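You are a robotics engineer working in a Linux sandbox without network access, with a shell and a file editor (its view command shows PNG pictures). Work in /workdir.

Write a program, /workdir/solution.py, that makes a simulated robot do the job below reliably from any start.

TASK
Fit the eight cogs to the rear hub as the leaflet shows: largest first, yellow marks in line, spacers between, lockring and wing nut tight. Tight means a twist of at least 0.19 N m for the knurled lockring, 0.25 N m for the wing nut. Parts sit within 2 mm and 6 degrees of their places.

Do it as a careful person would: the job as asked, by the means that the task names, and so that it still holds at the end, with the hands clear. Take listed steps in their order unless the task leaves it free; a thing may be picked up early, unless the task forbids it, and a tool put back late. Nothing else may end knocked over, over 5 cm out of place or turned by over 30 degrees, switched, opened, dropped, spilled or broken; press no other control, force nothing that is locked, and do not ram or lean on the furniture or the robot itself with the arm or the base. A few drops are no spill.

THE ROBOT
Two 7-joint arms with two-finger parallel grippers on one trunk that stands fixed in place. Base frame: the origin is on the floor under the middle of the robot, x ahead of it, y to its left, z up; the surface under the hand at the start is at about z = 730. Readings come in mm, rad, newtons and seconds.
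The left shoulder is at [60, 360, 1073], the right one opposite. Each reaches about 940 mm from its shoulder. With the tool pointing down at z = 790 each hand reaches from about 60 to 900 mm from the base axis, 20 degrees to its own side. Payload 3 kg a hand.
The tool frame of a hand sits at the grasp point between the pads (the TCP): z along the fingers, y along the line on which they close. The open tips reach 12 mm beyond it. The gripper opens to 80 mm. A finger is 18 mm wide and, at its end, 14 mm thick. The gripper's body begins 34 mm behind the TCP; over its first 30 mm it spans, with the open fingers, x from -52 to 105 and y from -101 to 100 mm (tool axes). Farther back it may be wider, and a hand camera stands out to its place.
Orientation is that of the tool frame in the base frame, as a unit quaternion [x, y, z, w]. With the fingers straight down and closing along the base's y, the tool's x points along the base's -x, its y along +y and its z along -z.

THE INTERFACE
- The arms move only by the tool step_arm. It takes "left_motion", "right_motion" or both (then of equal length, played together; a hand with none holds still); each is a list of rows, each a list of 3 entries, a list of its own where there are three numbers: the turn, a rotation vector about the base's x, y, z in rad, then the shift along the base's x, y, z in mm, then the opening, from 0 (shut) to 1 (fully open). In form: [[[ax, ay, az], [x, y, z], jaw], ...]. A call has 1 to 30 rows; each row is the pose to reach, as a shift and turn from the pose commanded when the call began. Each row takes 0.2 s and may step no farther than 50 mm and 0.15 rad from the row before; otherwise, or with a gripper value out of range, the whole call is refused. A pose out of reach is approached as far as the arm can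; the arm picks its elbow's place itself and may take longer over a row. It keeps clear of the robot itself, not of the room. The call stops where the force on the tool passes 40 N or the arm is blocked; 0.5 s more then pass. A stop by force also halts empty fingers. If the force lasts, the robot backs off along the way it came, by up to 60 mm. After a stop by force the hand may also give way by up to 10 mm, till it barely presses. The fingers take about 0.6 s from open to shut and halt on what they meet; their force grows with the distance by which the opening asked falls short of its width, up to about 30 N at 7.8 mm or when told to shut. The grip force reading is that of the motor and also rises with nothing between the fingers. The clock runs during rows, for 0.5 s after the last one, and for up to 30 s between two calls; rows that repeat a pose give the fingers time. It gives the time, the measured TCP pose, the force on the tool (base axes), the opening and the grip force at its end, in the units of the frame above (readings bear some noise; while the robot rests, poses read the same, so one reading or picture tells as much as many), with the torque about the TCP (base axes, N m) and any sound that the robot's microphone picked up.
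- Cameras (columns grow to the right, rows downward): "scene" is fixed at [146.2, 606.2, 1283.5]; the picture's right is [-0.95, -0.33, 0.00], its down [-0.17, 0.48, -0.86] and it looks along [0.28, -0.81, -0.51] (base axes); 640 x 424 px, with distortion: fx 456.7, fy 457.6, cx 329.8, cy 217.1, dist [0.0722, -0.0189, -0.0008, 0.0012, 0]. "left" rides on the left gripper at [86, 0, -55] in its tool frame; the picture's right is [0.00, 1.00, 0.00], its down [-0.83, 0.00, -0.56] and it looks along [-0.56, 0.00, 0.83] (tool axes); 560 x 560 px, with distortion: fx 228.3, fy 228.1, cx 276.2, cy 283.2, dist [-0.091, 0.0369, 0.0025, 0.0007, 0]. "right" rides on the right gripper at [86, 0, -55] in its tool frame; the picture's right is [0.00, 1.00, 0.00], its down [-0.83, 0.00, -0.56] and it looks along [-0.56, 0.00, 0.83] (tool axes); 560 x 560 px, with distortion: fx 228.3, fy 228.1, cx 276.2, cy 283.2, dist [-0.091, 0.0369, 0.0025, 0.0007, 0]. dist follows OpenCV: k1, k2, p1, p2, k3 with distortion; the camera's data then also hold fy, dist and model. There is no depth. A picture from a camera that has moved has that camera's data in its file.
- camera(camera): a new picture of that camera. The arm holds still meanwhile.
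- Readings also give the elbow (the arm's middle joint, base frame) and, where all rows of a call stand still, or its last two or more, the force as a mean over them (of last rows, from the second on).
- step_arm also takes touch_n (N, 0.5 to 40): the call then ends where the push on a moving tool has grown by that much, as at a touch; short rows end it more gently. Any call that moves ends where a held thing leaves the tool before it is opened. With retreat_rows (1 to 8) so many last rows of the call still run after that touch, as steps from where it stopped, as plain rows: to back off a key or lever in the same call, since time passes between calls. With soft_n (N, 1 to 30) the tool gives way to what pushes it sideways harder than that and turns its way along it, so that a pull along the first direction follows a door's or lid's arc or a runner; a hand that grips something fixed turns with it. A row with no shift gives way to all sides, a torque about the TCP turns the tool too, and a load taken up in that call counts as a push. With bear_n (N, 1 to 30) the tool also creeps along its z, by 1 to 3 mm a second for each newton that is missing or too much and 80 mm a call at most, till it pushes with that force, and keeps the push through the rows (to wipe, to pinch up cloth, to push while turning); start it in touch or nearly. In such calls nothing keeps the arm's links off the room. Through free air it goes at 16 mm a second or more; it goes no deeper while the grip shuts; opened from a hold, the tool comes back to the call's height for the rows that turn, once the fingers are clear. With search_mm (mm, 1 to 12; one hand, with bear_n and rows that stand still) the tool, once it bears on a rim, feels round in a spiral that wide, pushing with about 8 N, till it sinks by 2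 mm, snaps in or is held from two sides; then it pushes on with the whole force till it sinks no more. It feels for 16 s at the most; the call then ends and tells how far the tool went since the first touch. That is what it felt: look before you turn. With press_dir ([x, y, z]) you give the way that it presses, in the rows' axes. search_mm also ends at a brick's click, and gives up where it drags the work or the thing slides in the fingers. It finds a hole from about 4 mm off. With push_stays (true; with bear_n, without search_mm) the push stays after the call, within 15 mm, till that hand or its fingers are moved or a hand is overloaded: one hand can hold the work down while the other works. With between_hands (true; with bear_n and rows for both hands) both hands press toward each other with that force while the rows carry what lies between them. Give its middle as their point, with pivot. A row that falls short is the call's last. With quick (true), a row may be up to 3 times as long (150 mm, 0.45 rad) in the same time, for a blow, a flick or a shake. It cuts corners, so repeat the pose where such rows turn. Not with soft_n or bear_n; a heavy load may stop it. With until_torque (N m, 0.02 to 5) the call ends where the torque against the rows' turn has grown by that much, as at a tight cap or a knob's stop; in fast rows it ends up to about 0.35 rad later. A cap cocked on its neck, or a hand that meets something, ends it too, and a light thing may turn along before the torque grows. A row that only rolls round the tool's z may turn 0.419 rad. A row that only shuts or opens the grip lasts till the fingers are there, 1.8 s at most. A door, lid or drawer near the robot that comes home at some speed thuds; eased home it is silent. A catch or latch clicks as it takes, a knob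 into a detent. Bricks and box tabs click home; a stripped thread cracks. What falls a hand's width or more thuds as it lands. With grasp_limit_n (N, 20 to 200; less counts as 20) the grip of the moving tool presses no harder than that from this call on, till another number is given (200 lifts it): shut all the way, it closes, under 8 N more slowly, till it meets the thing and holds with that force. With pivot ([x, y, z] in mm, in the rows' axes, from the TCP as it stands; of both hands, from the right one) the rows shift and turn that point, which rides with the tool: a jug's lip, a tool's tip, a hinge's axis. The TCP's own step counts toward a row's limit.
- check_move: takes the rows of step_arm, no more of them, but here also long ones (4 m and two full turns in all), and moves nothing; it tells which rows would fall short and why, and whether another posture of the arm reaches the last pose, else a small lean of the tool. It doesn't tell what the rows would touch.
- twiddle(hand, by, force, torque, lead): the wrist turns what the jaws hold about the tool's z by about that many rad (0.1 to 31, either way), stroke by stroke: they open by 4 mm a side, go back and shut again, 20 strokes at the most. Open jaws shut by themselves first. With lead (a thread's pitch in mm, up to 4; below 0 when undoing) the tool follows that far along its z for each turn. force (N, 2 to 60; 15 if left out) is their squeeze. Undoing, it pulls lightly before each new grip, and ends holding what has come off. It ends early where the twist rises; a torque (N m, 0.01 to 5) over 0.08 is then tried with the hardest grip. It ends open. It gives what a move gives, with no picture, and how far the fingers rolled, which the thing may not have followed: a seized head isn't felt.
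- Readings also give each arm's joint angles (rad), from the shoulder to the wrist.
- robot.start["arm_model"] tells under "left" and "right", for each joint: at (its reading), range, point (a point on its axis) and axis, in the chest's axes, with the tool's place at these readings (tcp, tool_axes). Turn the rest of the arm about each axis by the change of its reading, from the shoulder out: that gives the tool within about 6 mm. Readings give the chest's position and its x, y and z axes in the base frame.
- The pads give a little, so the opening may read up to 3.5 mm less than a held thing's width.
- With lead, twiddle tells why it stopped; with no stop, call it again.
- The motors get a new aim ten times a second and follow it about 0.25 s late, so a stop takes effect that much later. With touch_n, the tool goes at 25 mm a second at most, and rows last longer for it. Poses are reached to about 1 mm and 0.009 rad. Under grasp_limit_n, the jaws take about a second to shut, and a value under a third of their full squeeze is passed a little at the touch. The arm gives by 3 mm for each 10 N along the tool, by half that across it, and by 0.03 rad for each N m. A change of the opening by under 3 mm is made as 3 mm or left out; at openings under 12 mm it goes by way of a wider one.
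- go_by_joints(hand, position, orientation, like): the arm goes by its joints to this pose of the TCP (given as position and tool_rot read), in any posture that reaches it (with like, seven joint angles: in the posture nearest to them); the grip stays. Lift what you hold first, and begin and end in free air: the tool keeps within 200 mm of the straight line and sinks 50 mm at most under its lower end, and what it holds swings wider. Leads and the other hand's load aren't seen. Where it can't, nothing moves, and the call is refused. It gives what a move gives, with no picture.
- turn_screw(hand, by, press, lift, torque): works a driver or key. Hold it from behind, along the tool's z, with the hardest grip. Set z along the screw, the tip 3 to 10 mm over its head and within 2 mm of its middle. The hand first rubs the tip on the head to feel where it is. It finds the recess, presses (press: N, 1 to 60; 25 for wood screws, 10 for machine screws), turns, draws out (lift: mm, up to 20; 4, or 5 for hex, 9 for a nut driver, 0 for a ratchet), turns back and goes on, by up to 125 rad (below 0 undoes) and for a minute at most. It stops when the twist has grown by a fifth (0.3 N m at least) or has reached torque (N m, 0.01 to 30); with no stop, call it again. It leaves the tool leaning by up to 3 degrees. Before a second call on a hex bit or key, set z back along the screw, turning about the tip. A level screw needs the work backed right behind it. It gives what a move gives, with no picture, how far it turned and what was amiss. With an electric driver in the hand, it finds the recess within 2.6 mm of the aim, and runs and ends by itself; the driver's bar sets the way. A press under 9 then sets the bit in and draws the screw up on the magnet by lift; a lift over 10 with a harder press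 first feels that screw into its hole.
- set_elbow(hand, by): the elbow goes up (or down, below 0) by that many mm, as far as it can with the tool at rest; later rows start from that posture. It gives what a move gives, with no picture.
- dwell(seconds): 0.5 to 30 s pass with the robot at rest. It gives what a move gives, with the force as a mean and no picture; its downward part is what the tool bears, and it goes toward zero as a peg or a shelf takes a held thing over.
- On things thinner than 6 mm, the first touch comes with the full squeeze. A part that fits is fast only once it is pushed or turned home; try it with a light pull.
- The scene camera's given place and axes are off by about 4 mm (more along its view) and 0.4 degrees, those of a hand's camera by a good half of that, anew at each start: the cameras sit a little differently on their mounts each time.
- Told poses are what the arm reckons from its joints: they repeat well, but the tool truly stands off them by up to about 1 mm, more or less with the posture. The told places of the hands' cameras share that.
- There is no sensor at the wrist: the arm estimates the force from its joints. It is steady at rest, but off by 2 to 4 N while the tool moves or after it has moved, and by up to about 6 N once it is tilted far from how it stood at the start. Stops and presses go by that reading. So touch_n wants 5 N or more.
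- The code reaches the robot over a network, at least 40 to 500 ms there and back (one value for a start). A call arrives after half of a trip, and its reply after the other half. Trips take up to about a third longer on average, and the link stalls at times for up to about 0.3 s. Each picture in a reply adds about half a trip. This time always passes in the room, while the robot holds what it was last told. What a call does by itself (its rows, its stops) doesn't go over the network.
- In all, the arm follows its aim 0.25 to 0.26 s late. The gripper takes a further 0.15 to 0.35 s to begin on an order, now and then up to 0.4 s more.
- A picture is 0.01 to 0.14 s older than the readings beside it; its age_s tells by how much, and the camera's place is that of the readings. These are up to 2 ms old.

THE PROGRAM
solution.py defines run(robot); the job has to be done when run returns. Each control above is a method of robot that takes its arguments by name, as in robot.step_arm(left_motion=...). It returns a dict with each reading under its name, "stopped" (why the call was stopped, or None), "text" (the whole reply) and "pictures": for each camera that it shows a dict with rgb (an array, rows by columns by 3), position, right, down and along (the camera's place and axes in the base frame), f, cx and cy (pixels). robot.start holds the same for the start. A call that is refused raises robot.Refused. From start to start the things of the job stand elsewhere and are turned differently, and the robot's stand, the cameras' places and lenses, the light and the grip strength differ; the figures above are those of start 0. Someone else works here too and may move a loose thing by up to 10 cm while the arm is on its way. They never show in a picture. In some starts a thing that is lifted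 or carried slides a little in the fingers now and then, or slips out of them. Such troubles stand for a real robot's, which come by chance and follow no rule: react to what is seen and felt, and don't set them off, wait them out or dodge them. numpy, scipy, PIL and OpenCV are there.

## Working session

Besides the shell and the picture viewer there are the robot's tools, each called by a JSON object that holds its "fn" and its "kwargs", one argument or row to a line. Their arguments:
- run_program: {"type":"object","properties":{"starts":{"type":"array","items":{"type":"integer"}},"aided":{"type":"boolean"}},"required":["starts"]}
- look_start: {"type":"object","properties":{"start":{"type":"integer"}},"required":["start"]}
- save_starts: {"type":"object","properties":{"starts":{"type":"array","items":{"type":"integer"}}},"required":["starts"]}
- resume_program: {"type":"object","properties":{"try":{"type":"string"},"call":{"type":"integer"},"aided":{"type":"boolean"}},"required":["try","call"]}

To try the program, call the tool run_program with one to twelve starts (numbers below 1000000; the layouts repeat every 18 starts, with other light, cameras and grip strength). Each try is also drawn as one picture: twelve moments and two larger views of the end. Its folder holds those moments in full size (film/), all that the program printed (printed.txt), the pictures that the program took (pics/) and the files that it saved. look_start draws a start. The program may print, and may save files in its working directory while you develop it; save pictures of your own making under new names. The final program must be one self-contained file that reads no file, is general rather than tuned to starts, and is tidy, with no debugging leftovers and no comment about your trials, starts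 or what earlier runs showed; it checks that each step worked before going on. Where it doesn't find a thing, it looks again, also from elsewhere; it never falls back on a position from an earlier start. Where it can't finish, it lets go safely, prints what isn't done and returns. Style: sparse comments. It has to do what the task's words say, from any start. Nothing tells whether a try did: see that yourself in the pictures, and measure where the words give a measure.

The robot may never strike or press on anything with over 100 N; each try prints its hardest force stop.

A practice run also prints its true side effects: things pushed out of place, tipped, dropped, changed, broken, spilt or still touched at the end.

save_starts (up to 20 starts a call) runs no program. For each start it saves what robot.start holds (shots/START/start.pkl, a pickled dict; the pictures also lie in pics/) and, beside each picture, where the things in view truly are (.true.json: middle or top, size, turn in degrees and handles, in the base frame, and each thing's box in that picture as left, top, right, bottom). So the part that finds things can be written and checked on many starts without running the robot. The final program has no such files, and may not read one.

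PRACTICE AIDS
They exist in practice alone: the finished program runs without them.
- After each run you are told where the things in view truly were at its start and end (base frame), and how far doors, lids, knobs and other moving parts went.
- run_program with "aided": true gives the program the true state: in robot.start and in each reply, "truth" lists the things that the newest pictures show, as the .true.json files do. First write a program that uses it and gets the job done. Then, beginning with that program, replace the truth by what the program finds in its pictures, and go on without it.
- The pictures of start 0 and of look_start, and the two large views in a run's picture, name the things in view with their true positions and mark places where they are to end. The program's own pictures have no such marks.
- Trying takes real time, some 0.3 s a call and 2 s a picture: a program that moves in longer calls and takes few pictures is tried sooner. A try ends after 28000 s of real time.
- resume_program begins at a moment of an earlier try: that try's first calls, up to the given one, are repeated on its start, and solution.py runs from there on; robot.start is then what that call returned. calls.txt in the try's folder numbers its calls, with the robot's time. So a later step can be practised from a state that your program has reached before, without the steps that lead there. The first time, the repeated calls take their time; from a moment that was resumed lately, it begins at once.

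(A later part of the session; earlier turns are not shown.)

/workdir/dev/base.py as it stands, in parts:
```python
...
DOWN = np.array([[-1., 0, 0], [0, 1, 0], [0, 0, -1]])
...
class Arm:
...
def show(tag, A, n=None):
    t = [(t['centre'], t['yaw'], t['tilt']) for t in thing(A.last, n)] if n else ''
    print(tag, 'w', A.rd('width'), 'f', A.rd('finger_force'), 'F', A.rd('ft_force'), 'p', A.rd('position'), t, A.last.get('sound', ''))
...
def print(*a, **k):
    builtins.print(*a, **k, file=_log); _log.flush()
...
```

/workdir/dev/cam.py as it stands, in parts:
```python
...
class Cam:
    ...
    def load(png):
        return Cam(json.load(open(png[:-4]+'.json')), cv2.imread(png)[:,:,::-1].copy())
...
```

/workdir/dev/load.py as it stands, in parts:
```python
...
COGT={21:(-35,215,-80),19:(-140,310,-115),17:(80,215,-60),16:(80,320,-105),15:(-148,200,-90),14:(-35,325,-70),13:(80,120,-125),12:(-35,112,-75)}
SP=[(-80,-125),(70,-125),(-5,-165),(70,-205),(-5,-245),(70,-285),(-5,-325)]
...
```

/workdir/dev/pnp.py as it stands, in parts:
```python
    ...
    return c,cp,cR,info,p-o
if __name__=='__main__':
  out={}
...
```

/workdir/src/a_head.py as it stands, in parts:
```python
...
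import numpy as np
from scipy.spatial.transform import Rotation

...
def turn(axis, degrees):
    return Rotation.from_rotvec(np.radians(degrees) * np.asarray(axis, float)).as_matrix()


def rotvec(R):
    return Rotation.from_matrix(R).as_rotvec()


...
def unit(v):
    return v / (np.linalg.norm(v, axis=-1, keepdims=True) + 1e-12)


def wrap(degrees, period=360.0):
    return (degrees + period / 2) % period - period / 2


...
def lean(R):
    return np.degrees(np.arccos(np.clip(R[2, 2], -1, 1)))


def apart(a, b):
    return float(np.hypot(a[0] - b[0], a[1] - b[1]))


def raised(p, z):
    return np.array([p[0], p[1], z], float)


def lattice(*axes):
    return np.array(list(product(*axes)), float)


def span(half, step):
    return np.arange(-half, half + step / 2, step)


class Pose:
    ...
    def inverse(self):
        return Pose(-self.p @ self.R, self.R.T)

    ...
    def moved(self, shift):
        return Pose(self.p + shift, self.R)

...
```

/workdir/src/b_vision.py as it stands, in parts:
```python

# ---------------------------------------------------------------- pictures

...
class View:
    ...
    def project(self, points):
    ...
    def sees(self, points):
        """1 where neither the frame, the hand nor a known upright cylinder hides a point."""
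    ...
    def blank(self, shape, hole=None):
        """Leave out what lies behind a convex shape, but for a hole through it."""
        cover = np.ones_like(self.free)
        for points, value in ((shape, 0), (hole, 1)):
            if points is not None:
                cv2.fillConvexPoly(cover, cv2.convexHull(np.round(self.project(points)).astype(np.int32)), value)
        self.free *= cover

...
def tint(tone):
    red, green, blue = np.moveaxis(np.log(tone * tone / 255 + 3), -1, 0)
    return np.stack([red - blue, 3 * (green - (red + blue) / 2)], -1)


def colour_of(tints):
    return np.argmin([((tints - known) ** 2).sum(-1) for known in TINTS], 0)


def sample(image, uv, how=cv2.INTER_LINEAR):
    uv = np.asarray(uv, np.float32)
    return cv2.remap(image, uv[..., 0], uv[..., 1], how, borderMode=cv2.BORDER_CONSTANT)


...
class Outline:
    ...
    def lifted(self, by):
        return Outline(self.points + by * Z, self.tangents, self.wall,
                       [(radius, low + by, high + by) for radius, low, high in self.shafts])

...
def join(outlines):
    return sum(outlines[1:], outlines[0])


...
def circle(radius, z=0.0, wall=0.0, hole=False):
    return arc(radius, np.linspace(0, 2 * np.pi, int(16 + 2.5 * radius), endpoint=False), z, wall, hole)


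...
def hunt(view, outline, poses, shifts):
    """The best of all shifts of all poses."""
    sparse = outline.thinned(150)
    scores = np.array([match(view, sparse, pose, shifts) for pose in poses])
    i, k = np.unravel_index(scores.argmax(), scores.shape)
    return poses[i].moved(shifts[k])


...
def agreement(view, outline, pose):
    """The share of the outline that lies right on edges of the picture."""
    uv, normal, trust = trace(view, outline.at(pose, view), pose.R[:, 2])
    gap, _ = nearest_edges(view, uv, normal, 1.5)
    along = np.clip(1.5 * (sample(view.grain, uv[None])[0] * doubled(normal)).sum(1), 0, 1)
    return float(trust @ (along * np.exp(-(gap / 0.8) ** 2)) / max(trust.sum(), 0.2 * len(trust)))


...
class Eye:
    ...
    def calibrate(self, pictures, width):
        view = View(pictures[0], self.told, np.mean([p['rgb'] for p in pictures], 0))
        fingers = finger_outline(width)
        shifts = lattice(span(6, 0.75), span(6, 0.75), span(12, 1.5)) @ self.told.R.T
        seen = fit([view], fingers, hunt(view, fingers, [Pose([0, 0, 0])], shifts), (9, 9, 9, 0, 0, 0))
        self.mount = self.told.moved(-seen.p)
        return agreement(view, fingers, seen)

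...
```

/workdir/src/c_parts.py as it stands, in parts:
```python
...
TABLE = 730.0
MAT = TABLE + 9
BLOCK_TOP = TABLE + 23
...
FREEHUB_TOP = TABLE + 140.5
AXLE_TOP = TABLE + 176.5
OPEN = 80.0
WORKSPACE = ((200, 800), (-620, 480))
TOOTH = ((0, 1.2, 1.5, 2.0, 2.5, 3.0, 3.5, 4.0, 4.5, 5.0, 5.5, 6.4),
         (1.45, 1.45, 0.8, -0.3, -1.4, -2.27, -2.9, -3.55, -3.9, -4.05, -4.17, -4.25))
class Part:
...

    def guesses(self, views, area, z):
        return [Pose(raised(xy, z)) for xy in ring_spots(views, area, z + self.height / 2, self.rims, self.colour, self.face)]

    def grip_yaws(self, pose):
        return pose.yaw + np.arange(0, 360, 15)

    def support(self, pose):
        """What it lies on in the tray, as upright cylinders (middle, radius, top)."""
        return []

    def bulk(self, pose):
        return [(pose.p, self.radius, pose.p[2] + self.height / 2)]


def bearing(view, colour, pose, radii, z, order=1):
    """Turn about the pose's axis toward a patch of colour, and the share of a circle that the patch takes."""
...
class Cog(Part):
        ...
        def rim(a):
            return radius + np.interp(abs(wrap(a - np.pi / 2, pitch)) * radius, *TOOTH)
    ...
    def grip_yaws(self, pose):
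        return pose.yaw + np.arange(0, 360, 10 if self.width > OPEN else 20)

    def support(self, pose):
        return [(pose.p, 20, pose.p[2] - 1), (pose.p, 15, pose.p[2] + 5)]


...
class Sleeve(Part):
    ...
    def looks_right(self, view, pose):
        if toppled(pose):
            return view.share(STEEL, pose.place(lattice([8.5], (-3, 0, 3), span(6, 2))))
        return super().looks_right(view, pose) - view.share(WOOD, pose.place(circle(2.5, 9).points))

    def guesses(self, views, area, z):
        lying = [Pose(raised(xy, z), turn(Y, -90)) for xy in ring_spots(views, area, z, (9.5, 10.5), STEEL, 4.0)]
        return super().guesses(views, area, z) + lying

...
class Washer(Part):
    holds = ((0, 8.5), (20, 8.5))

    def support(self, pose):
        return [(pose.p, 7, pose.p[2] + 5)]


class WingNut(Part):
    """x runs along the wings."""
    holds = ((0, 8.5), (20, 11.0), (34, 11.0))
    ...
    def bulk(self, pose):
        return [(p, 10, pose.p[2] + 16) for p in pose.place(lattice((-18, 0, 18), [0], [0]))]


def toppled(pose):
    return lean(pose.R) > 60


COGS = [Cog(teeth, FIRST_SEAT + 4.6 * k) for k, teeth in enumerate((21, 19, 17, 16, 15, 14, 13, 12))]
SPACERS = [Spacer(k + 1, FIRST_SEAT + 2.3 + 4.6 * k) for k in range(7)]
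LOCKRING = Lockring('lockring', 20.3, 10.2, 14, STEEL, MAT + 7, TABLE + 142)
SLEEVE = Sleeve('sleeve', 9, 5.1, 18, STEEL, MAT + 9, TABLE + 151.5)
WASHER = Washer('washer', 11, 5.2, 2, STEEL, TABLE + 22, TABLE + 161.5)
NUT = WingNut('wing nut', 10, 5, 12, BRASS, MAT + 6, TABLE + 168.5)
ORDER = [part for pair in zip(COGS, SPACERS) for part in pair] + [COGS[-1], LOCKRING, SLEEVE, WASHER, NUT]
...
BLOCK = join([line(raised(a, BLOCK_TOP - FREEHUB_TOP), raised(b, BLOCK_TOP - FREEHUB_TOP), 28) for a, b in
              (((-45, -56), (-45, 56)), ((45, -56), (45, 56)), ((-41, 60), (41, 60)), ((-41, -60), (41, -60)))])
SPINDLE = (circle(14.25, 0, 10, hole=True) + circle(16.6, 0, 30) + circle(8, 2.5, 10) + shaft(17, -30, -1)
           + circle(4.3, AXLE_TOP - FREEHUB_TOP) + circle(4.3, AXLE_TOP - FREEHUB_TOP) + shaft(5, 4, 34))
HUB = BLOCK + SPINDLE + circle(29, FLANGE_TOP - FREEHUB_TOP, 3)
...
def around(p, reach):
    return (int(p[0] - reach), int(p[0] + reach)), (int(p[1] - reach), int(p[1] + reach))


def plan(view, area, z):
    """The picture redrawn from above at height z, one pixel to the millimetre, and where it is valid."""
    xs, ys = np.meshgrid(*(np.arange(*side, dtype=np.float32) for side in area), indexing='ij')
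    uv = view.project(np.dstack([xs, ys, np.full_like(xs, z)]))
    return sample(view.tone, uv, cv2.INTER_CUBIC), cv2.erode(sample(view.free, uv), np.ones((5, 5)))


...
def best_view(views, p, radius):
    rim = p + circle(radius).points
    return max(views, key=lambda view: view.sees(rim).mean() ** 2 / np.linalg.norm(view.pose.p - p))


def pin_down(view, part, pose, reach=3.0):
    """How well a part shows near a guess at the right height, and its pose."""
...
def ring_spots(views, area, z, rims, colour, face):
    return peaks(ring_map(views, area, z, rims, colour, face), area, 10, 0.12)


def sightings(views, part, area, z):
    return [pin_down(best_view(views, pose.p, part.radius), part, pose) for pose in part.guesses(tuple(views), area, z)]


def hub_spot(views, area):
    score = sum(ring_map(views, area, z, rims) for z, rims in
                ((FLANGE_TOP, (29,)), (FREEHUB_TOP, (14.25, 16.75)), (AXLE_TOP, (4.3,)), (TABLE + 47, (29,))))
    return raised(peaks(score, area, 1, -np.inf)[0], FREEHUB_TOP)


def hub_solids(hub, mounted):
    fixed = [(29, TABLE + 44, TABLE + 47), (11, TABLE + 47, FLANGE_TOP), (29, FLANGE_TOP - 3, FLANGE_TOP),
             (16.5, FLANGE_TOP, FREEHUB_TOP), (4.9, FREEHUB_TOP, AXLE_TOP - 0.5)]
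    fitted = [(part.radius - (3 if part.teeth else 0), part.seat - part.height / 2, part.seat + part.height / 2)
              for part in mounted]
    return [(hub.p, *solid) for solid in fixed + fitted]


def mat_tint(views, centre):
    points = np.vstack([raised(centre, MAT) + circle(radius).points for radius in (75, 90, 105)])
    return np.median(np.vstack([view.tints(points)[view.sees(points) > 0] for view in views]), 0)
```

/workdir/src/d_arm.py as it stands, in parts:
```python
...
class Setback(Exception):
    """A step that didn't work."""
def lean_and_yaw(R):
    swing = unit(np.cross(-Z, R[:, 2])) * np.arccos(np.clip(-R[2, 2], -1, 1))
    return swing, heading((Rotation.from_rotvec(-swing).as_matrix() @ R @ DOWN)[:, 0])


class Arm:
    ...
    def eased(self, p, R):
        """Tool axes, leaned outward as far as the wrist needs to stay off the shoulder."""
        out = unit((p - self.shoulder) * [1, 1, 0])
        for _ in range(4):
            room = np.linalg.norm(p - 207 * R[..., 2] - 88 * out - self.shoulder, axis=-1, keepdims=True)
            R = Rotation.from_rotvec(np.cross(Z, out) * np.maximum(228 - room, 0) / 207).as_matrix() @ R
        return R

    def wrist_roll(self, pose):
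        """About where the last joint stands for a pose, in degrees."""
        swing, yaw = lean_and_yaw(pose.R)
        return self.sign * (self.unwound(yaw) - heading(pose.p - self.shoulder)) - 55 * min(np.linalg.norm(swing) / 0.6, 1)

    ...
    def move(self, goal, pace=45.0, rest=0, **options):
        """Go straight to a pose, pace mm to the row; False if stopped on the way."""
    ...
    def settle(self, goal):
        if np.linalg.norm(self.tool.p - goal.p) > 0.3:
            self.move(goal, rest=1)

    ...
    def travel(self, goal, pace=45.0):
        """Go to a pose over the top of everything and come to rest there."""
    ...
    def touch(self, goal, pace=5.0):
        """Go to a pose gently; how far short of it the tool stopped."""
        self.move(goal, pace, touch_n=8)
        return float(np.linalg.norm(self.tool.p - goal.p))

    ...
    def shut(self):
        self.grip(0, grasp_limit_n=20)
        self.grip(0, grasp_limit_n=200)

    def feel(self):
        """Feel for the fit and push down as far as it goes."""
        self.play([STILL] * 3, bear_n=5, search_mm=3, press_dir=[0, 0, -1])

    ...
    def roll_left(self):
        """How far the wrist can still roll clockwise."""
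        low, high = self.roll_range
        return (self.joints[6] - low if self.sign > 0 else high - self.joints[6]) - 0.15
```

View /tmp/a.png

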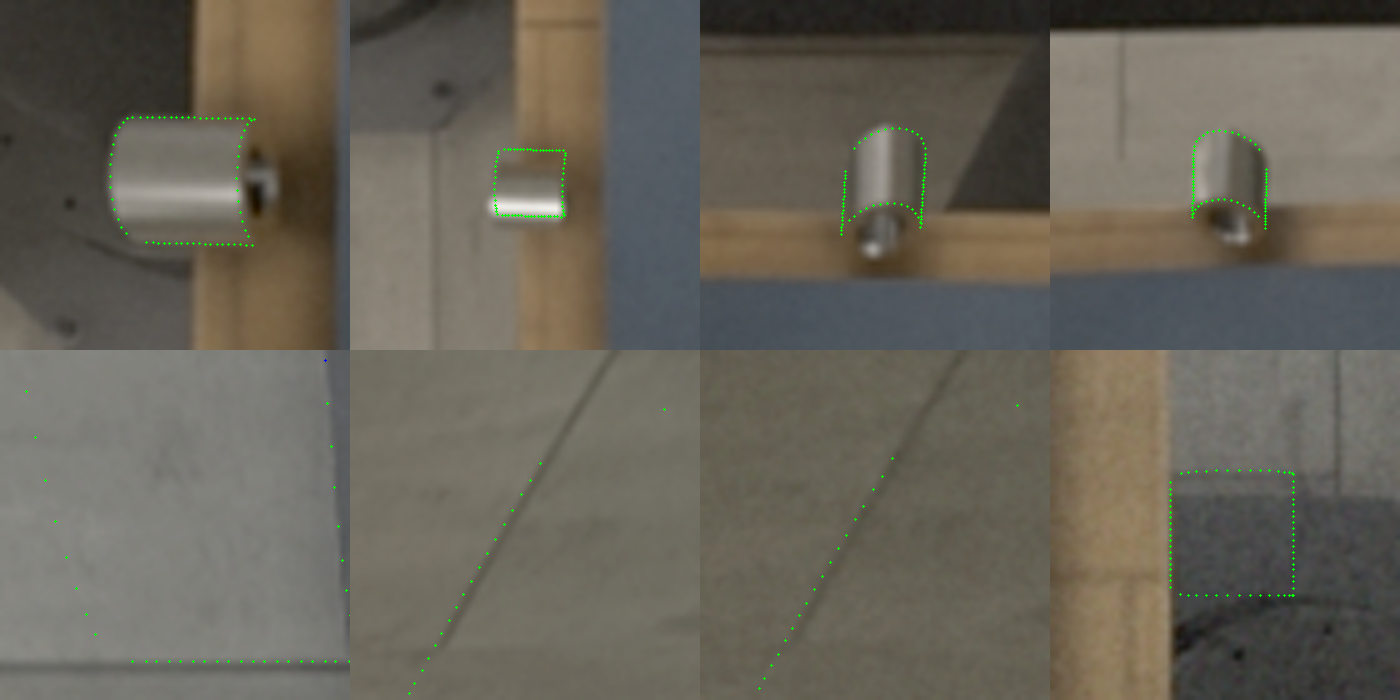

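```bash
cd /workdir; python3 - <<'E'
p='src/c_parts.py'; s=open(p).read()
s=s.replace('''            return view.share(STEEL, pose.place(lattice([8.5], (-3, 0, 3), span(6, 2))))
''','''            back = pose.place(np.vstack([arc(9, self.ends[3:-3], z).points for z in (-4, 0, 4)]))
            shading = np.linalg.norm(sample(view.grain, view.project(back)[None])[0], axis=1) * view.sees(back)
            return view.share(STEEL, back) * min(shading.mean() / 0.55, 1) ** 2 - 0.1
''')
s=s.replace('''    holds = ((0, 8.5), (20, 8.5))

''','''    holds = ((0, 8.5), (20, 8.5))

    def looks_right(self, view, pose):
        on_peg = abs(pose.p[2] - self.stand) < 4
        peg = view.share(WOOD, pose.place(circle(2.5, 4).points)) if on_peg else 1
        return super().looks_right(view, pose) * min(0.2 + 2 * peg, 1)

''')
s=s.replace('''def mat_tint(''','''def mat_area(views):
    blue = 0
    for view in views:
        tone, valid = plan(view, WORKSPACE, MAT)
        blue += valid * (colour_of(tint(tone) - view.mat) == BLUE)
    patches, labels = cv2.connectedComponents(cv2.morphologyEx(np.uint8(blue > 0.5), cv2.MORPH_OPEN, np.ones((9, 9))))
    if patches < 2:
        return WORKSPACE
    inside = np.argwhere(labels == 1 + np.bincount(labels.ravel())[1:].argmax()) + [WORKSPACE[0][0], WORKSPACE[1][0]]
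    return tuple(map(tuple, np.percentile(inside, (0.2, 99.8), axis=0).T.astype(int).tolist()))


def mat_tint(''')
s=s.replace('''def plan(view, area, z):''','''def overlap(area, other, margin=0):
    return tuple((max(a, c - margin), min(b, d + margin)) for (a, b), (c, d) in zip(area, other))


def plan(view, area, z):''')
s=s.replace('''def hub_solids(''','''def hub_edges(mounted, coarse=False):
    edges = HUB if coarse else SPINDLE
    return join([edges] + [part.outline.lifted(part.seat - FREEHUB_TOP) for part in mounted[-3:]
                           if coarse or part.seat > FREEHUB_TOP])


def hub_solids(''')
open(p,'w').write(s)
E
cat > src/e_plan.py <<'E'


# ---------------------------------------------------------------- choosing a grip

def filled(boxes, step):
    return np.vstack([lattice(*(np.linspace(a, b, int(abs(b - a) / step) + 2) for a, b in box)) for box in boxes])


PALM = filled([((-20, 20), (-101, 101), (-34, -106)), ((-27, 27), (-45, 45), (-42, -106)), ((-52, -27), (-16, 16), (-45, -80)),
               ((27, 75), (-12, 12), (-55, -90)), ((75, 105), (-22, 22), (-50, -81)), ((-40, 40), (-40, 40), (-110, -180))], 13)


@lru_cache
def finger_points(shut, opened):
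    boxes = [((-9, 9), (side * (shut / 2 + near), side * (opened / 2 + far)), z) for side in (-1, 1)
             for near, far, z in ((0, 14.6, (-5.5, 12)), (9, 20, (-13, -6)), (15, 27, (-34, -20)))]
    return filled(boxes, 6)


def level(v):
    return unit(v * [1, 1, 0])


def behind(R):
    """The level direction from the TCP away from the hand's camera."""
    return level(-R[:, 0] - R[:, 2])


class Grip:
    """A way to take a part: the tool's pose, the opening, and the level shift to come in from."""

    def __init__(self, arm, part, pose, yaw, hold, slide=0.0):
        tilt, rise = hold
        self.arm, self.choice = arm, (yaw - pose.yaw, hold, slide)
        self.jaw = min(part.width + 15, OPEN)
        self.fingers = finger_points(min(part.width, 75), self.jaw)
        p = pose.p + rise * Z + tilt / 24 * turn(Z, yaw)[:, 0]
        R = arm.eased(p, aim(yaw, tilt))
        self.bend = np.degrees(np.linalg.norm(rotvec(R @ aim(yaw, tilt).T)))
        floor = min(MAT, pose.p[2] - (part.radius if toppled(pose) else part.height / 2))
        self.tool = Pose(raised(p, max(p[2], floor + 0.5 - (self.fingers @ R[2]).min())), R)
        self.slide = slide * behind(R)
        self.held = self.tool.inverse() @ pose
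        if toppled(pose) and self.held.R[0, 2] < 0:
            self.held.R = self.held.R @ turn(X, 180)

    def gaps(self, solids, mat):
        """How near the hand comes to each solid, to the mat, and to the leaflet that leans back behind the mat."""
        shifts = [share * self.slide for share in ((0, 0.5, 1) if self.slide.any() else (0,))]
        palm, fingers = (np.vstack([self.tool.place(points) + shift for shift in shifts]) for points in (PALM, self.fingers))
        points = np.vstack([palm, fingers])
        gaps = [palm[:, 2].min() - MAT, ((mat[0][1] + 20 - points[:, 0]) * 0.906 + (points[:, 2] - TABLE) * 0.423).min()]
        for centre, radius, top in solids:
            low = points[points[:, 2] < top + 10]
            if len(low) and apart(centre, self.tool.p) < 220:
                gaps.append(np.maximum(np.hypot(*(low[:, :2] - centre[:2]).T) - radius, low[:, 2] - top).min())
        return np.array(gaps)


def grips(arm, part, pose):
    flat = toppled(pose) or pose.p[2] < MAT + 4
    holds = ((0, 0.0),) if flat else part.holds
    slides = (36, -36) if part.width > OPEN else (22, -22) if part.width > OPEN - 5 else (0,)
    return [Grip(arm, part, pose, yaw, hold, slide) for hold, yaw, slide in product(holds, part.grip_yaws(pose), slides)]


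def over_hub(arm, part, held, hub, z):
    """The tool pose that holds a part level over the hub, with its middle at height z."""
    swing, yaw = lean_and_yaw(held.R.T)
    wanted = 90 * arm.sign if np.linalg.norm(swing) > 0.25 else 0
    return Pose(raised(hub.p, z), turn(Z, hub.yaw if part.teeth else wanted - yaw)) @ held.inverse()


def strain(arm, tool):
    """How awkward a pose is for an arm."""
    swing, yaw = lean_and_yaw(tool.R)
    roll = arm.wrist_roll(tool)
    easy = 85 * arm.sign if np.linalg.norm(swing) > 0.25 else 0
    return (wrap(yaw - easy) / 45) ** 2 / 2 + max(roll - 95, -185 - roll, 0) + max(apart(tool.p, arm.shoulder) - 680, 0) / 10
E
cat > src/f_job.py <<'E'


# ---------------------------------------------------------------- the job

CLEAR = 0.42  # the least quality of a sighting that counts


class Job:
    def __init__(self, robot):
        self.robot = robot
        self.left, self.right = self.arms = Arm(robot, 'left'), Arm(robot, 'right')
        self.hub = self.mat = None
        self.places, self.supports, self.mounted, self.duds = {}, [], [], []

    # ---- looking

    def go(self, arm, goal, pace=45.0):
        """Travel, with the other hand out of the way."""
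        other = self.right if arm is self.left else self.left
        line = goal.p[1] + 290 * other.sign
        if (line - other.tool.p[1]) * other.sign > 10:
            other.travel(Pose([self.hub.p[0], line, CRUISE + 30], other.tool.R))
        arm.travel(goal, pace)

    def look(self, arm):
        view = arm.look()
        view.solids = hub_solids(self.hub, self.mounted)
        return view

    def look_down(self, x, y, z):
        arm = self.left if y > self.hub.p[1] else self.right
        self.go(arm, Pose([x, y, z], aim(0, 34)))
        return self.look(arm)

    def survey(self):
        for x, y in ((570, 210), (480, 150), (640, 260)):
            views = []
            for arm in self.arms:
                arm.reach(Pose([x, y * arm.sign - 40, TABLE + 310], aim(0, 34)), rest=2)
                picture = arm.picture()
                arm.eye.calibrate([picture, self.robot.start['pictures'][arm.side]], arm.width)
                views.append(arm.eye.view(picture, arm.tool, arm.width))
            self.hub = Pose(hub_spot(views, WORKSPACE))
            for arm, view in zip(self.arms, views):
                arm.eye.mat[:] = mat_tint([view], self.hub.p)
            self.mat = mat_area(views)
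            if self.find_stripe():
                break
        else:
            raise Setback('the hub was not found')
        views = [self.look_down(self.hub.p[0] + 50, self.hub.p[1] + y, CRUISE - 20) for y in (-100, -280, 100, 300)]
        self.take_stock(views, self.mat, ORDER)
        self.search([part for part in ORDER if part not in self.places])
        self.supports = [solid for part, pose in self.places.items() if abs(pose.p[2] - part.stand) < 1
                         for solid in part.support(pose)]

    def find_stripe(self):
        for arm, yaw in ((self.right, 0), (self.right, 120), (self.left, -120)):
            self.go(arm, Pose(raised(self.hub.p, CRUISE), aim(yaw)))
            view = self.look(arm)
            if not self.spot_hub([view], 12):
                return False
            stripe, share = max((bearing(view, YELLOW, self.hub, (17,), z) for z in (-10, -17, -24)), key=lambda b: b[1])
            if share > 0.025:
                turns = [Pose(self.hub.p, turn(Z, stripe + off)) for off in span(8, 2)]
                self.hub = hunt(view, BLOCK, turns, np.zeros((1, 3)))
                return self.spot_hub([view])
        return False

    def spot_hub(self, views, reach=3):
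        """Bring the hub's pose up to date from the first view, and refine it with all."""
        hub = hunt(views[0], hub_edges(self.mounted, coarse=True), [self.hub], lattice(span(reach, 1), span(reach, 1), [0]))
        edges = hub_edges(self.mounted)
        for view in views:
            view.solids = hub_solids(hub, self.mounted)
        block = fit(views[:1], BLOCK, hub, (2, 2, 0, 0, 0, 2))
        if agreement(views[0], BLOCK, block) > 0.4:
            hub = Pose(hub.p, block.R)
        hub = fit(views, edges, Pose(raised(hub.p, FREEHUB_TOP), hub.R), (2, 2, 0.5 * (len(views) > 1), 0, 0, 0))
        if agreement(views[0], edges, hub) < 0.3:
            return False
        self.hub = hub
        return True

    def take_stock(self, views, area, parts, fallen=False):
        """Note where these parts lie, the clearest first, each spot to one part."""
        area = overlap(area if area is not self.mat else WORKSPACE, self.mat, 28)
        found, kinds = [], {}
        for part in parts:
            heights = {part.stand} | ({floor + part.height / 2 for floor in (MAT, TABLE, BLOCK_TOP)} if fallen else set())
            kind = SPACERS[0] if part in SPACERS else part
            if kind not in kinds:
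                kinds[kind] = [item for z in heights for item in sightings(views, kind, area, z)]
            found += [(quality, part, pose) for quality, pose in kinds[kind]]
            self.places.pop(part, None)
        for quality, part, pose in sorted(found, key=lambda item: -item[0]):
            taken = [other.p for other in self.places.values()] + [p for dud, p in self.duds if dud is part]
            free = apart(pose.p, self.hub.p) > 30 and all(apart(pose.p, p) > 14 for p in taken)
            if quality > CLEAR and part not in self.places and free:
                self.places[part] = pose

    def search(self, parts):
        """Look over the whole mat from lower down till these parts are found."""
        (near, far), (first, last) = self.mat
        for y, x in product(np.linspace(first + 80, last - 80, 4), (near + 110, far - 50)):
            parts = [part for part in parts if part not in self.places]
            if not parts:
                return
            low = apart((x, y), self.hub.p) > 150 or abs(y - self.hub.p[1]) > 130
            view = self.look_down(x, y, TABLE + 140 if low else CRUISE - 20)
            self.take_stock([view], around(view.pose.p, 150), parts, fallen=True)

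    # ---- taking a part

    def solids(self, part):
        hub = [(centre, radius, top) for centre, radius, _, top in hub_solids(self.hub, self.mounted)]
        block = [(p, 24, BLOCK_TOP) for p in self.hub.place(lattice((-25, 0, 25), (-40, -13, 13, 40), [0]))]
        others = [solid for other, pose in self.places.items() if other is not part for solid in other.bulk(pose)]
        return hub + block + others + self.supports

    def choose(self, part, pose, tried):
        solids = self.solids(part)

        def awkwardness(grip):
            place = over_hub(grip.arm, part, grip.held, self.hub, part.entry)
            if part.width > OPEN:
                return abs(wrap(lean_and_yaw(place.R)[1] + 90)) / 5
            across = (pose.p[1] - self.hub.p[1]) * grip.arm.sign < 0
            rank = part.holds.index(grip.choice[1]) if grip.choice[1] in part.holds else 0
            return (strain(grip.arm, grip.tool) + strain(grip.arm, place) + 3 * across + rank + grip.bend / 3
                    + 0.5 * (grip.choice[2] < 0) + 4 * tried.count((grip.arm, grip.choice[1:])))

        arms = [self.left] if part.width > OPEN else self.arms
        best, least = None, np.inf
        for cost, grip in sorted(((awkwardness(grip), grip) for arm in arms for grip in grips(arm, part, pose)),
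                                 key=lambda item: item[0]):
            if cost < least:
                cost += (np.maximum(7 - grip.gaps(solids, self.mat), 0) ** 2).sum() / 5
                best, least = (grip, cost) if cost < least else (best, least)
        return best

    def approach(self, part, tried):
        """Hover over a part and see it from close; the grip for it."""
        for _ in range(4):
            if part not in self.places:
                self.search([part])
            if part not in self.places:
                raise Setback('it was not found')
            expected = self.places[part]
            grip = self.choose(part, expected, tried)
            arm = grip.arm
            arm.jaw = grip.jaw
            self.go(arm, Pose(raised(grip.tool.p + grip.slide, expected.p[2] + 52), grip.tool.R))
            view = self.look(arm)
            quality, pose = pin_down(view, part, expected, 4)
            if quality > CLEAR:
                self.places[part] = pose
                yaw = min(part.grip_yaws(pose), key=lambda a: abs(wrap(a - expected.yaw - grip.choice[0])))
                if abs(wrap(yaw - expected.yaw - grip.choice[0])) < 12:
                    return Grip(arm, part, pose, yaw, *grip.choice[1:])
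            else:
                self.take_stock([view], around(expected.p, 120), [part], fallen=True)
                if part not in self.places:
                    self.duds.append((part, expected.p))
        raise Setback('it was not where it seemed to be')

    def take(self, part, grip):
        arm, forked = grip.arm, part.width > OPEN
        short = arm.touch(grip.tool.moved(grip.slide))
        if grip.slide.any() and short < 2.5:
            arm.settle(grip.tool.moved(grip.slide))
            short = arm.touch(grip.tool, 3)
        if short > 2.5:
            raise Setback('the fingers met something beside it')
        if forked:
            arm.grip(75)
        else:
            arm.shut()
            if abs(arm.width - part.width + 0.7) > 1.8:
                arm.grip(grip.jaw)
                raise Setback(f'the fingers closed to {arm.width:.0f} mm')
        held = Pose(grip.held.p * [1, 0, 1], grip.held.R)
        arm.reach(arm.tool.moved(16 * Z), pace=2 if forked else 5)
        del self.places[part]
        return held

    # ---- putting it on

    def in_hand(self, view, part, guess, tool):
        """The pose of a held part, which may have slid or swung between the pads; None if it doesn't show."""
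        swings = [Pose(guess.p, turn(tool.R[:, 1], angle) @ guess.R) for angle in span(24, 4)]
        pose = hunt(view, part.outline, swings, lattice(span(6, 1.5), [0], span(6, 1.5)) @ tool.R.T)
        poses = [fit([view], part.outline, start, (2, 2, 2, turns, turns, 3 * bool(part.teeth)))
                 for start, turns in ((guess, 0), (pose, 3))]
        steady, swung = (part.quality(view, pose) for pose in poses)
        if max(steady, swung) < 0.3:
            return None
        return poses[swung > steady + 0.04]

    def line_up(self, arm, part, held):
        """Bring a held part right over the axle; its pose in the hand."""
        views = []
        for back in (70, 0):
            goal = over_hub(arm, part, held, self.hub, AXLE_TOP + 18 + part.height / 2)
            goal = goal.moved(back * behind(goal.R))
            if back:
                self.go(arm, goal, 15 if part.width > OPEN else 45)
            else:
                arm.reach(goal, 15, rest=2)
            view = self.look(arm)
            view.solids = []
            pose = self.in_hand(view, part, arm.tool @ held, arm.tool)
            if pose is None and not abs(arm.width - part.width) < 3:
                raise Setback('it is no longer in the hand')
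            pose = pose or arm.tool @ held
            held = arm.tool.inverse() @ pose
            hide(view, part, pose)
            views.append(view)
            if not self.spot_hub(views) and not self.spot_hub(views, 25):
                raise Setback('the hub has moved')
        return held

    def thread_on(self, arm, part, held, line_up):
        """Feel a held part onto the hub and lower it as far as the hand can go."""
        for twist in (0, 1.5, -1.5, 0):
            held = line_up(arm, part, held)
            hub = Pose(self.hub.p, turn(Z, twist) @ self.hub.R)
            start = over_hub(arm, part, held, hub, part.entry + 2.5 + hub.p[2] - FREEHUB_TOP)
            if arm.touch(start) < 4:
                arm.settle(start)
                arm.feel()
                if self.deep_enough(arm, part, held):
                    return held
            arm.reach(Pose(raised(arm.tool.p, start.p[2] + 12), arm.tool.R), pace=5)
        raise Setback('it would not go on')

    def deep_enough(self, arm, part, held):
        tool = arm.tool
        middle = (tool @ held).p
        z = middle[2] - self.hub.p[2] + FREEHUB_TOP
        if part.stroke:
            return z < part.entry + 1.5 and apart(middle, self.hub.p) < 2.5
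        fingers_below = middle[2] - tool.place(finger_points(arm.width, arm.width))[:, 2].min()
        palm_on_axle = tool.R[2, 2] < -0.97 and tool.p[2] < AXLE_TOP - 31
        return z < part.entry - 2.6 and (z < part.seat + fingers_below + 1.5 or palm_on_axle)

    def hand_over(self, part, held):
        """The widest cog rides in the left hand's fork till the right hand has pinched its rim."""
        giver, taker = self.arms
        level_hand = aim(90, -90, 90)
        taker.jaw = 24
        taker.travel(Pose(raised(self.hub.p - 200 * Y, CRUISE + 30), aim(0)))
        taker.reach(Pose(raised(self.hub.p - 200 * Y, CRUISE), level_hand))
        held = self.line_up(giver, part, held)
        if giver.touch(over_hub(giver, part, held, self.hub, FREEHUB_TOP + 16)) > 2.5:
            raise Setback('it caught on the axle')
        pinch = Pose((giver.tool @ held).p - 35 * Y + 0.5 * Z, level_hand)
        taker.reach(pinch.moved(-55 * Y))
        if taker.touch(pinch) > 3:
            raise Setback('the other hand could not reach it')
        taker.grip(0)
        if not 0.6 < taker.width < 4:
            raise Setback('the other hand missed it')
        held = taker.tool.inverse() @ giver.tool @ held
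        giver.grip(OPEN)
        giver.reach(giver.tool.moved(-1.5 * Z))
        giver.reach(giver.tool.moved(40 * Y), pace=5)
        giver.reach(giver.tool.moved(60 * Y + 65 * Z))
        giver.reach(Pose(raised(self.hub.p + 80 * Y, CRUISE - 10), aim(90, 34)))
        giver.reach(Pose(raised(self.hub.p + 50 * Y, AXLE_TOP + 20), aim(90, 34)), rest=2)
        self.thread_on(taker, part, held, self.watch_pinched)
        taker.reach(taker.tool.moved(6 * Z), pace=3)
        taker.grip(12)
        taker.reach(taker.tool.moved(-40 * Y), pace=5)
        taker.reach(taker.tool.moved(-90 * Y + 30 * Z))
        taker.reach(Pose(raised(self.hub.p - 220 * Y, CRUISE + 40), level_hand))
        taker.reach(Pose(taker.tool.p, aim(0)))

    def watch_pinched(self, arm, part, held):
        view = self.look(self.left)
        view.solids = []
        view.blank(arm.tool.place(finger_points(0, 4)))
        pose = self.in_hand(view, part, arm.tool @ held, arm.tool)
        if pose is None:
            raise Setback('it is no longer in the hand')
        hide(view, part, pose)
        self.spot_hub([view])
        return arm.tool.inverse() @ pose

    def screw_down(self, arm, part, held):
        """Turn a threaded part home, stroke by stroke."""
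        pose = arm.tool @ held
        rise, wide = part.holds[0][1], 68 if part is NUT else 52
        z = pose.p[2] + rise
        if lean(arm.tool.R @ DOWN) > 2:
            arm.grip(wide)
            arm.reach(Pose(raised(pose.p, z), aim(wrap(pose.yaw, 180))), pace=5)
        for _ in range(int((part.entry - part.seat + 3) * 2 * np.pi / part.stroke)):
            stroke = min(arm.roll_left(), part.stroke)
            if stroke > 0.3:
                if not arm.roll(stroke, 0, until_torque=0.22):
                    return self.tighten(arm, part, wide)
                z = max(z - stroke / (2 * np.pi), part.seat + rise - 0.5)
            arm.roll(-part.stroke, wide, then=raised(pose.p, z))
        raise Setback('it does not get tight')

    def tighten(self, arm, part, wide):
        arm.roll(0.001, wide)

    def mount(self, part, tried):
        grip = self.approach(part, tried)
        tried.append((grip.arm, grip.choice[1:]))
        arm, held = grip.arm, self.take(part, grip)
        if part.width > OPEN:
            self.hand_over(part, held)
        else:
            held = self.thread_on(arm, part, held, self.line_up)
            if part.stroke:
                self.screw_down(arm, part, held)
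            else:
                arm.move(arm.tool.moved(Z))
                arm.grip(arm.width + 10)
        arm.rise(CRUISE - 15)
        self.check(arm, part)
        self.mounted.append(part)

    def check(self, arm, part):
        arm.jaw = OPEN
        arm.reach(Pose(raised(self.hub.p + 30 * behind(arm.tool.R), CRUISE - 10), arm.tool.R), rest=2)
        view = self.look(arm)

    def fit_part(self, part):
        tried = []
        for attempts_left in (3, 2, 1, 0):
            try:
                return self.mount(part, tried)
            except (Setback, self.robot.Refused) as why:
                print(f'{part.name}: {why}')
                if not attempts_left:
                    raise
                for arm in self.arms:
                    arm.grip(OPEN if arm.width > 65 else arm.width + 12)
                    arm.rise(CRUISE, pace=15)

    def stand_clear(self):
        for arm in self.arms:
            arm.jaw = OPEN
            arm.rise(CRUISE + 30)
            arm.move(Pose([480, 300 * arm.sign - 60, CRUISE + 80], aim(0)))


def hide(view, part, pose):
    faces = [-part.height / 2, part.height / 2]
    reach = 28 if part is NUT else part.radius + 1
    hole = pose.place(circle(part.bore - 1.5).points) if part.height < 5 else None
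    view.blank(pose.place(np.vstack([circle(reach, z).points for z in faces])), hole)


def run(robot):
    job = Job(robot)
    try:
        job.survey()
        for part in ORDER:
            job.fit_part(part)
    except (Setback, robot.Refused) as why:
        print(f'Not fitted ({why}):', ', '.join(part.name for part in ORDER if part not in job.mounted))
    job.stand_clear()
E
python3 /tmp/t.py 2>&1 | grep -v '^[0-9]' | cut -c1-250
```

```text
    | lock 0.62* 0.29 | slee 0.58* 0.42L 0.41L 0.32 | slee 0.50 0.34 0.31 0.26 | wash 0.60 0.46* | wing 0.72* t6.1
    close | 12-t 0.56* 0.43 | 21-t 0.60* 0.20 | lock 0.69* 0.19 | wash 0.88* 0.59 | slee 0.34L 0.27 | spac 0.86 0.84 | wing 0.85* | slee 0.69* 0.32L | wash 0.72 0.15*
    | lock 0.78* 0.32 | slee 0.86* 0.48*L 0.48L 0.31 | slee 0.79* 0.48*L 0.31L 0.31L | wash 0.57* 0.25 | wing 0.68* t6.4
    close | 12-t 0.60* 0.10 | 21-t 0.64* 0.32 | lock 0.70* 0.44 | wash 0.93* 0.08 | slee 0.33L 0.30 | spac 0.88 0.82 | wing 0.82* | slee 0.85* 0.38*L | wash 0.23* 0.11
    | lock 0.77* 0.34 | slee 0.64* 0.45*L 0.29L 0.27L | slee 0.58 0.26 0.25L 0.22 | wash 0.61 0.59* | wing 0.67* t6.1
    close | 12-t 0.60* 0.01 | 21-t 0.68* 0.29 | lock 0.63* 0.28 | wash 0.87* 0.08 | slee 0.34*L 0.24 | spac 0.81 0.79 | wing 0.75* | slee 0.82* 0.43*L | wash 0.21* 0.13
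    | lock 0.80* 0.29 | slee 0.34L 0.28L 0.28 0.26 | slee 0.37L 0.29L 0.29L 0.23L | wash 0.57* 0.11 | wing 0.76* t6.0
    close | 12-t 0.63* 0.09 | 21-t 0.67* 0.27 | lock 0.74* 0.25 | wash 0.90* 0.20 | slee 0.32L 0.31 | spac 0.85 0.83 | wing 0.83* | slee 0.41L 0.39L | wash 0.24 0.22
    | lock 0.68* 0.27 | slee 0.80* 0.51L 0.47L 0.21 | slee 0.74 0.34L 0.30L 0.28 | wash 0.65* 0.28 | wing 0.74* t6.1
    close | 12-t 0.55* 0.03 | 21-t 0.60* 0.30 | lock 0.79* | wash 0.95* 0.09 | slee 0.37*L 0.33 | spac 0.90 0.87* | wing 0.87* | slee 0.85* 0.44*L | wash 0.22* 0.20
    | lock 0.81* 0.32 | slee 0.80* 0.55*L 0.38L 0.30L | slee 0.74* 0.40L 0.31L 0.21 | wash 0.46* 0.26 | wing 0.68* t6.0
    close | 12-t 0.60* 0.09 | 21-t 0.68* 0.38 | lock 0.65* 0.16 | wash 0.88* 0.09 | slee 0.32L 0.25 | spac 0.85 0.78 | wing 0.70* | slee 0.87* 0.43*L | wash 0.25* 0.07
    | lock 0.78* 0.24 | slee 0.51*L 0.51* 0.42L 0.36L | slee 0.51*L 0.45* 0.36L 0.35 | wash 0.60* 0.24 | wing 0.77* t7.2
    close | 12-t 0.58* 0.33 | 21-t 0.62* 0.30 | lock 0.80* 0.28 | wash 0.94* 0.09 | slee 0.34 0.31*L | spac 0.90 0.88 | wing 0.68* | slee 0.86* 0.42*L | wash 0.18* 0.11
    | lock 0.77* 0.32 | slee 0.44* 0.40*L 0.21L 0.19 | slee 0.41* 0.36*L 0.32L 0.31 | wash 0.50* 0.28 | wing 0.61* t6.1
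    close | 12-t 0.61* 0.41 | 21-t 0.67* 0.32 | lock 0.74 0.32 | wash 0.87* 0.08 | slee 0.50 0.31*L | spac 0.83 0.81 | wing 0.74* | slee 0.83* 0.43*L | wash 0.62 0.25*
    | lock 0.81* 0.25 | slee 0.87* 0.41*L 0.37L 0.32L | slee 0.79* 0.42*L 0.27 0.26 | wash 0.56* 0.25 | wing 0.73* t5.9
    close | 12-t 0.63* 0.06 | 21-t 0.64* 0.27 | lock 0.75* 0.29 | wash 0.94* 0.08 | slee 0.36*L 0.29 | spac 0.89 0.83 | wing 0.84* | slee 0.84* 0.40*L | wash 0.21 0.20*
    | lock 0.77* 0.26 | slee 0.44L 0.31L 0.27 0.26L | slee 0.32 0.26L 0.24 0.22 | wash 0.51* 0.41 | wing 0.78* t6.2
    close | 12-t 0.55* 0.09 | 21-t 0.62* 0.23 | lock 0.71* 0.19 | wash 0.86* 0.08 | slee 0.35*L 0.23 | spac 0.79 0.78* | wing 0.79* | slee 0.84* 0.38*L | wash 0.19* 0.09
```

```bash
cd /workdir; python3 - <<'E'
p='src/c_parts.py'; s=open(p).read()
s=s.replace("min(shading.mean() / 0.55, 1) ** 2 - 0.1","min(shading.mean() / 0.55, 1) ** 2 - 0.3")
s=s.replace("    def guesses(self, views, area, z):\n        return [Pose","    def guesses(self, views, area, z, fallen):\n        return [Pose")
s=s.replace('''    def guesses(self, views, area, z):
        lying = [Pose(raised(xy, z), turn(Y, -90)) for xy in ring_spots(views, area, z, (9.5, 10.5), STEEL, 4.0)]
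        return super().guesses(views, area, z) + lying
''','''    def guesses(self, views, area, z, fallen):
        spots = ring_spots(views, area, z, (9.5, 10.5), STEEL, 4.0) if fallen else []
        return super().guesses(views, area, z, fallen) + [Pose(raised(xy, z), turn(Y, -90)) for xy in spots]
''')
a=s.index('def sightings('); b=s.index('def hub_spot')
s=s[:a]+'''def sightings(views, part, area, fallen):
    """Quality and pose of whatever looks like the part, on its stand or fallen onto something."""
    heights = {part.stand} | {floor + part.height / 2 for floor in (MAT, TABLE, BLOCK_TOP) if fallen}
    return [pin_down(best_view(views, pose.p, part.radius), part, pose)
            for z in heights for pose in part.guesses(tuple(views), area, z, fallen)]


def allot(claims):
    """Settle claims of (quality, part, pose) so that each spot goes to one part."""
    spots, table = [], {}
    for quality, part, pose in sorted(claims, key=lambda claim: -claim[0]):
        same = [k for k, (p, radius) in enumerate(spots) if apart(p, pose.p) < radius]
        if not same:
            spots.append((pose.p, max(part.radius, 14)))
        table.setdefault((ORDER.index(part), same[0] if same else len(spots) - 1), (quality, pose))
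    worth = np.zeros((len(ORDER), len(spots)))
    for cell, (quality, _) in table.items():
        worth[cell] = quality - CLEAR / 2
    return {ORDER[cell[0]]: table[cell] for cell in zip(*linear_sum_assignment(-worth)) if cell in table}


'''+s[b:]
s=s.replace("OPEN = 80.0\n","OPEN = 80.0\nCLEAR = 0.42  # the least quality of a sighting that counts\n")
open(p,'w').write(s)
p='src/a_head.py'; s=open(p).read()
s=s.replace("from scipy.spatial","from scipy.optimize import linear_sum_assignment\nfrom scipy.spatial")
open(p,'w').write(s)
p='src/f_job.py'; s=open(p).read()
s=s.replace("CLEAR = 0.42  # the least quality of a sighting that counts\n\n\n","")
a=s.index('    def take_stock('); b=s.index('    def search(')
s=s[:a]+'''    def take_stock(self, views, area, parts, fallen=False):
        """Note where these parts lie."""
        area = overlap(area, self.mat, 28)
        claims = [(self.clarity[part], part, pose) for part, pose in self.places.items() if part not in parts]
        seen = {}
        for part in parts:
            kind = SPACERS[0] if part in SPACERS else part
            if kind not in seen:
                seen[kind] = sightings(views, kind, area, fallen)
            shunned = [(self.hub.p, 30)] + [(p, 10) for dud, p in self.duds if dud is part]
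            shunned += [(pose.p, 14) for _, other, pose in claims if other in SPACERS and other not in parts]
            claims += [(quality, part, pose) for quality, pose in seen[kind]
                       if quality > CLEAR and all(apart(pose.p, p) > reach for p, reach in shunned)]
        settled = allot(claims)
        self.clarity = {part: quality for part, (quality, _) in settled.items()}
        self.places = {part: pose for part, (_, pose) in settled.items()}

'''+s[b:]
s=s.replace("self.places, self.supports, self.mounted, self.duds = {}, [], [], []","self.places, self.clarity = {}, {}\n        self.supports, self.mounted, self.duds = [], [], []")
s=s.replace("self.take_stock(views, self.mat, ORDER)","self.take_stock(views, WORKSPACE, ORDER)")
s=s.replace('''        self.supports = [solid for part''','''        spacers = sorted((self.places.pop(part) for part in SPACERS if part in self.places), key=lambda pose: apart(pose.p, self.hub.p))
        self.places.update(zip(SPACERS, spacers))
        self.clarity.update({part: 1.0 for part in SPACERS})
        self.supports = [solid for part''')
open(p,'w').write(s)
E
cat > /tmp/p.py <<'E'
exec(open('/workdir/dev/load.py').read())
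import time
SL=[(-171,39),(-109,164),(-60,265),(123,-12),(-215,-182),(98,-77),(115,33),(78,-25),(11,178),(-162,-136),(79,34),(5,305),(36,189),(-97,-172),(-104,270),(-85,-321),(-38,158),(-182,253)]
ABS=[(309,-126),(371,99),(420,200),(653,-27),(265,-247),(578,-242),(695,-82),(658,-40),(491,113),(318,-201),(559,-31),(485,240),(516,124),(383,-237),(376,255),(395,-386),(542,93),(348,88)]
class R: pass
def mk(n):
    r=R(); r.start=pickle.load(open(f'/workdir/shots/{n}/start.pkl','rb')); j=Job(r)
    H=np.array([*np.subtract(ABS[n],SL[n]),0.]); j.hub=Pose(raised(H,FREEHUB_TOP),turn(Z,180)); j.mat=((H[0]-195,H[0]+122),(H[1]-365,H[1]+380))
    for c in COGS: x,y,a=COGT[c.teeth]; j.places[c]=Pose(H+[x,y,c.stand],turn(Z,a-90))
    for s,(x,y) in zip(SPACERS,sorted(SP,key=lambda p:np.hypot(*p))): j.places[s]=Pose(H+[x,y,s.stand],turn(Z,90))
    j.places[LOCKRING]=Pose(H+[-140,100,746]); j.places[WASHER]=Pose(H+[-140,-60,752]); j.places[NUT]=Pose(H+[-160,-270,745],turn(Z,n*25))
    j.places[SLEEVE]=Pose(H+[*SL[n],748]) if n!=4 else Pose(H+[*SL[n],739],turn(Y,-90))
    j.supports=[s for p,q in j.places.items() for s in p.support(q)]
    return j,H
if __name__=='__main__':
  base=None
  for n in range(18):
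    j,H=mk(n); out=[]; t=time.time()
    for part in ORDER:
        g=j.choose(part,j.places[part],[]); pl=over_hub(g.arm,part,g.held,j.hub,900)
        sw,y=lean_and_yaw(g.tool.R); sw2,y2=lean_and_yaw(pl.R)
        out.append('%s %s y%d t%d s%d>y%d t%d g%.0f'%(part.name[:2]+part.name[-1],g.arm.side[0],round(y),round(np.degrees(np.linalg.norm(sw))),g.choice[2],round(y2),round(np.degrees(np.linalg.norm(sw2))),min(g.gaps(j.solids(part),j.mat).min(),7)))
        del j.places[part]; j.mounted.append(part)
    print(n,H[:2],round(time.time()-t,1),' | '.join(o for i,o in enumerate(out) if base is None or o!=base[i]))
    base=base or out
E
python3 /tmp/p.py
```

```text
0 [ 480. -165.] 1.1 21g l y-80 t0 s36>y-90 t0 g7 | sp1 r y-105 t34 s0>y-90 t34 g7 | 19g l y55 t34 s22>y80 t34 g7 | sp2 r y-90 t34 s0>y-90 t34 g7 | 17g l y110 t34 s0>y80 t34 g5 | sp3 r y-90 t34 s0>y-90 t34 g7 | 16g l y5 t34 s0>y20 t34 g1 | sp4 r y-105 t34 s0>y-90 t34 g7 | 15g l y80 t34 s0>y80 t34 g7 | sp5 r y-90 t34 s0>y-90 t34 g7 | 14g l y100 t34 s0>y80 t34 g7 | sp6 r y-105 t34 s0>y-90 t34 g7 | 13g r y-115 t34 s0>y-80 t34 g4 | sp7 r y-60 t0 s0>y0 t0 g7 | 12g l y-25 t0 s0>y-40 t0 g6 | log l y0 t0 s0>y0 t0 g7 | sle l y75 t34 s0>y90 t34 g7 | war r y0 t0 s0>y0 t0 g4 | wit r y0 t4 s0>y0 t4 g7
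1 [480. -65.] 1.1 19g l y75 t34 s22>y100 t34 g7 | 13g l y5 t34 s0>y40 t34 g1 | sle l y105 t34 s0>y90 t34 g6 | wit r y25 t7 s0>y0 t7 g7
2 [480. -65.] 1.1 19g l y75 t34 s22>y100 t34 g7 | 13g l y5 t34 s0>y40 t34 g1 | sle l y105 t34 s0>y90 t34 g7 | wit r y50 t7 s0>y0 t7 g7
3 [530. -15.] 1.7 19g l y75 t34 s22>y100 t34 g7 | 17g l y130 t34 s0>y100 t34 g7 | 13g l y5 t34 s0>y40 t34 g1 | sp7 r y60 t0 s0>y0 t0 g7 | sle r y180 t20 s0>y-90 t20 g-9 | wit r y-105 t20 s0>y-90 t20 g7
4 [480. -65.] 0.6 19g l y75 t34 s22>y100 t34 g7 | 13g l y5 t34 s0>y40 t34 g1 | sle l y0 t0 s0>y90 t90 g7 | wit r y-80 t20 s0>y-90 t20 g7
5 [ 480. -165.] 0.8 sle r y0 t0 s0>y0 t0 g7 | wit r y-55 t20 s0>y-90 t20 g7
6 [ 580. -115.] 1.1 19g l y75 t34 s22>y100 t34 g7 | sp7 r y60 t0 s0>y0 t0 g7 | sle r y-15 t0 s0>y0 t0 g-1 | wit r y-30 t0 s0>y0 t0 g7
7 [580. -15.] 1.1 19g l y75 t34 s22>y100 t34 g7 | 17g l y130 t34 s0>y100 t34 g7 | 13g l y5 t34 s0>y40 t34 g1 | sp7 r y60 t0 s0>y0 t0 g7 | sle r y30 t20 s0>y-90 t20 g-2 | wit r y-5 t0 s0>y0 t0 g7
8 [480. -65.] 0.7 21g l y-80 t0 s-36>y-90 t0 g7 | 19g l y75 t34 s22>y100 t34 g7 | 13g l y5 t34 s0>y40 t34 g1 | sle l y105 t34 s0>y90 t34 g7 | wit r y20 t7 s0>y0 t7 g7
9 [480. -65.] 0.7 19g l y75 t34 s22>y100 t34 g7 | 13g l y5 t34 s0>y40 t34 g1 | sle r y-75 t20 s0>y-90 t20 g7 | wit r y45 t7 s0>y0 t7 g7
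10 [480. -65.] 0.9 19g l y75 t34 s22>y100 t34 g7 | 13g l y5 t34 s0>y40 t34 g1 | sle r y-30 t20 s0>y-90 t20 g4 | wit r y70 t7 s0>y0 t7 g7
11 [480. -65.] 0.7 19g l y75 t34 s22>y100 t34 g7 | 13g l y5 t34 s0>y40 t34 g1 | sle l y0 t0 s0>y0 t0 g7 | wit r y-85 t20 s0>y-90 t20 g7
12 [480. -65.] 0.8 21g l y-80 t0 s-36>y-90 t0 g7 | 19g l y75 t34 s22>y100 t34 g7 | 17g l y-130 t34 s0>y-160 t34 g7 | 13g l y5 t34 s0>y40 t34 g1 | sle l y60 t34 s0>y90 t34 g6 | wit r y-60 t20 s0>y-90 t20 g7
13 [480. -65.] 0.8 19g l y75 t34 s22>y100 t34 g7 | 13g l y5 t34 s0>y40 t34 g1 | sle r y-90 t20 s0>y-90 t20 g7 | wit r y-35 t20 s0>y-90 t20 g7
14 [480. -15.] 0.7 19g l y75 t34 s22>y100 t34 g7 | 17g l y130 t34 s0>y100 t34 g7 | 13g l y5 t34 s0>y40 t34 g1 | sle l y105 t34 s0>y90 t34 g5 | wit r y-10 t4 s0>y0 t4 g7
15 [480. -65.] 0.7 19g l y75 t34 s22>y100 t34 g7 | 13g l y5 t34 s0>y40 t34 g1 | sle r y-90 t20 s0>y-90 t20 g7 | wit r y15 t7 s0>y0 t7 g7
16 [580. -65.] 0.8 19g l y75 t34 s22>y100 t34 g7 | 17g l y130 t34 s0>y100 t34 g7 | 13g l y5 t34 s0>y40 t34 g1 | sp7 r y60 t0 s0>y0 t0 g7 | 12g l y55 t0 s0>y40 t0 g6 | sle l y120 t34 s0>y90 t34 g6 | wit r y40 t0 s0>y0 t0 g7
17 [ 530. -165.] 0.7 19g l y75 t34 s22>y100 t34 g7 | sp7 r y60 t0 s0>y0 t0 g7 | sle r y-60 t20 s0>y-90 t20 g7 | wit r y65 t0 s0>y0 t0 g7
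```

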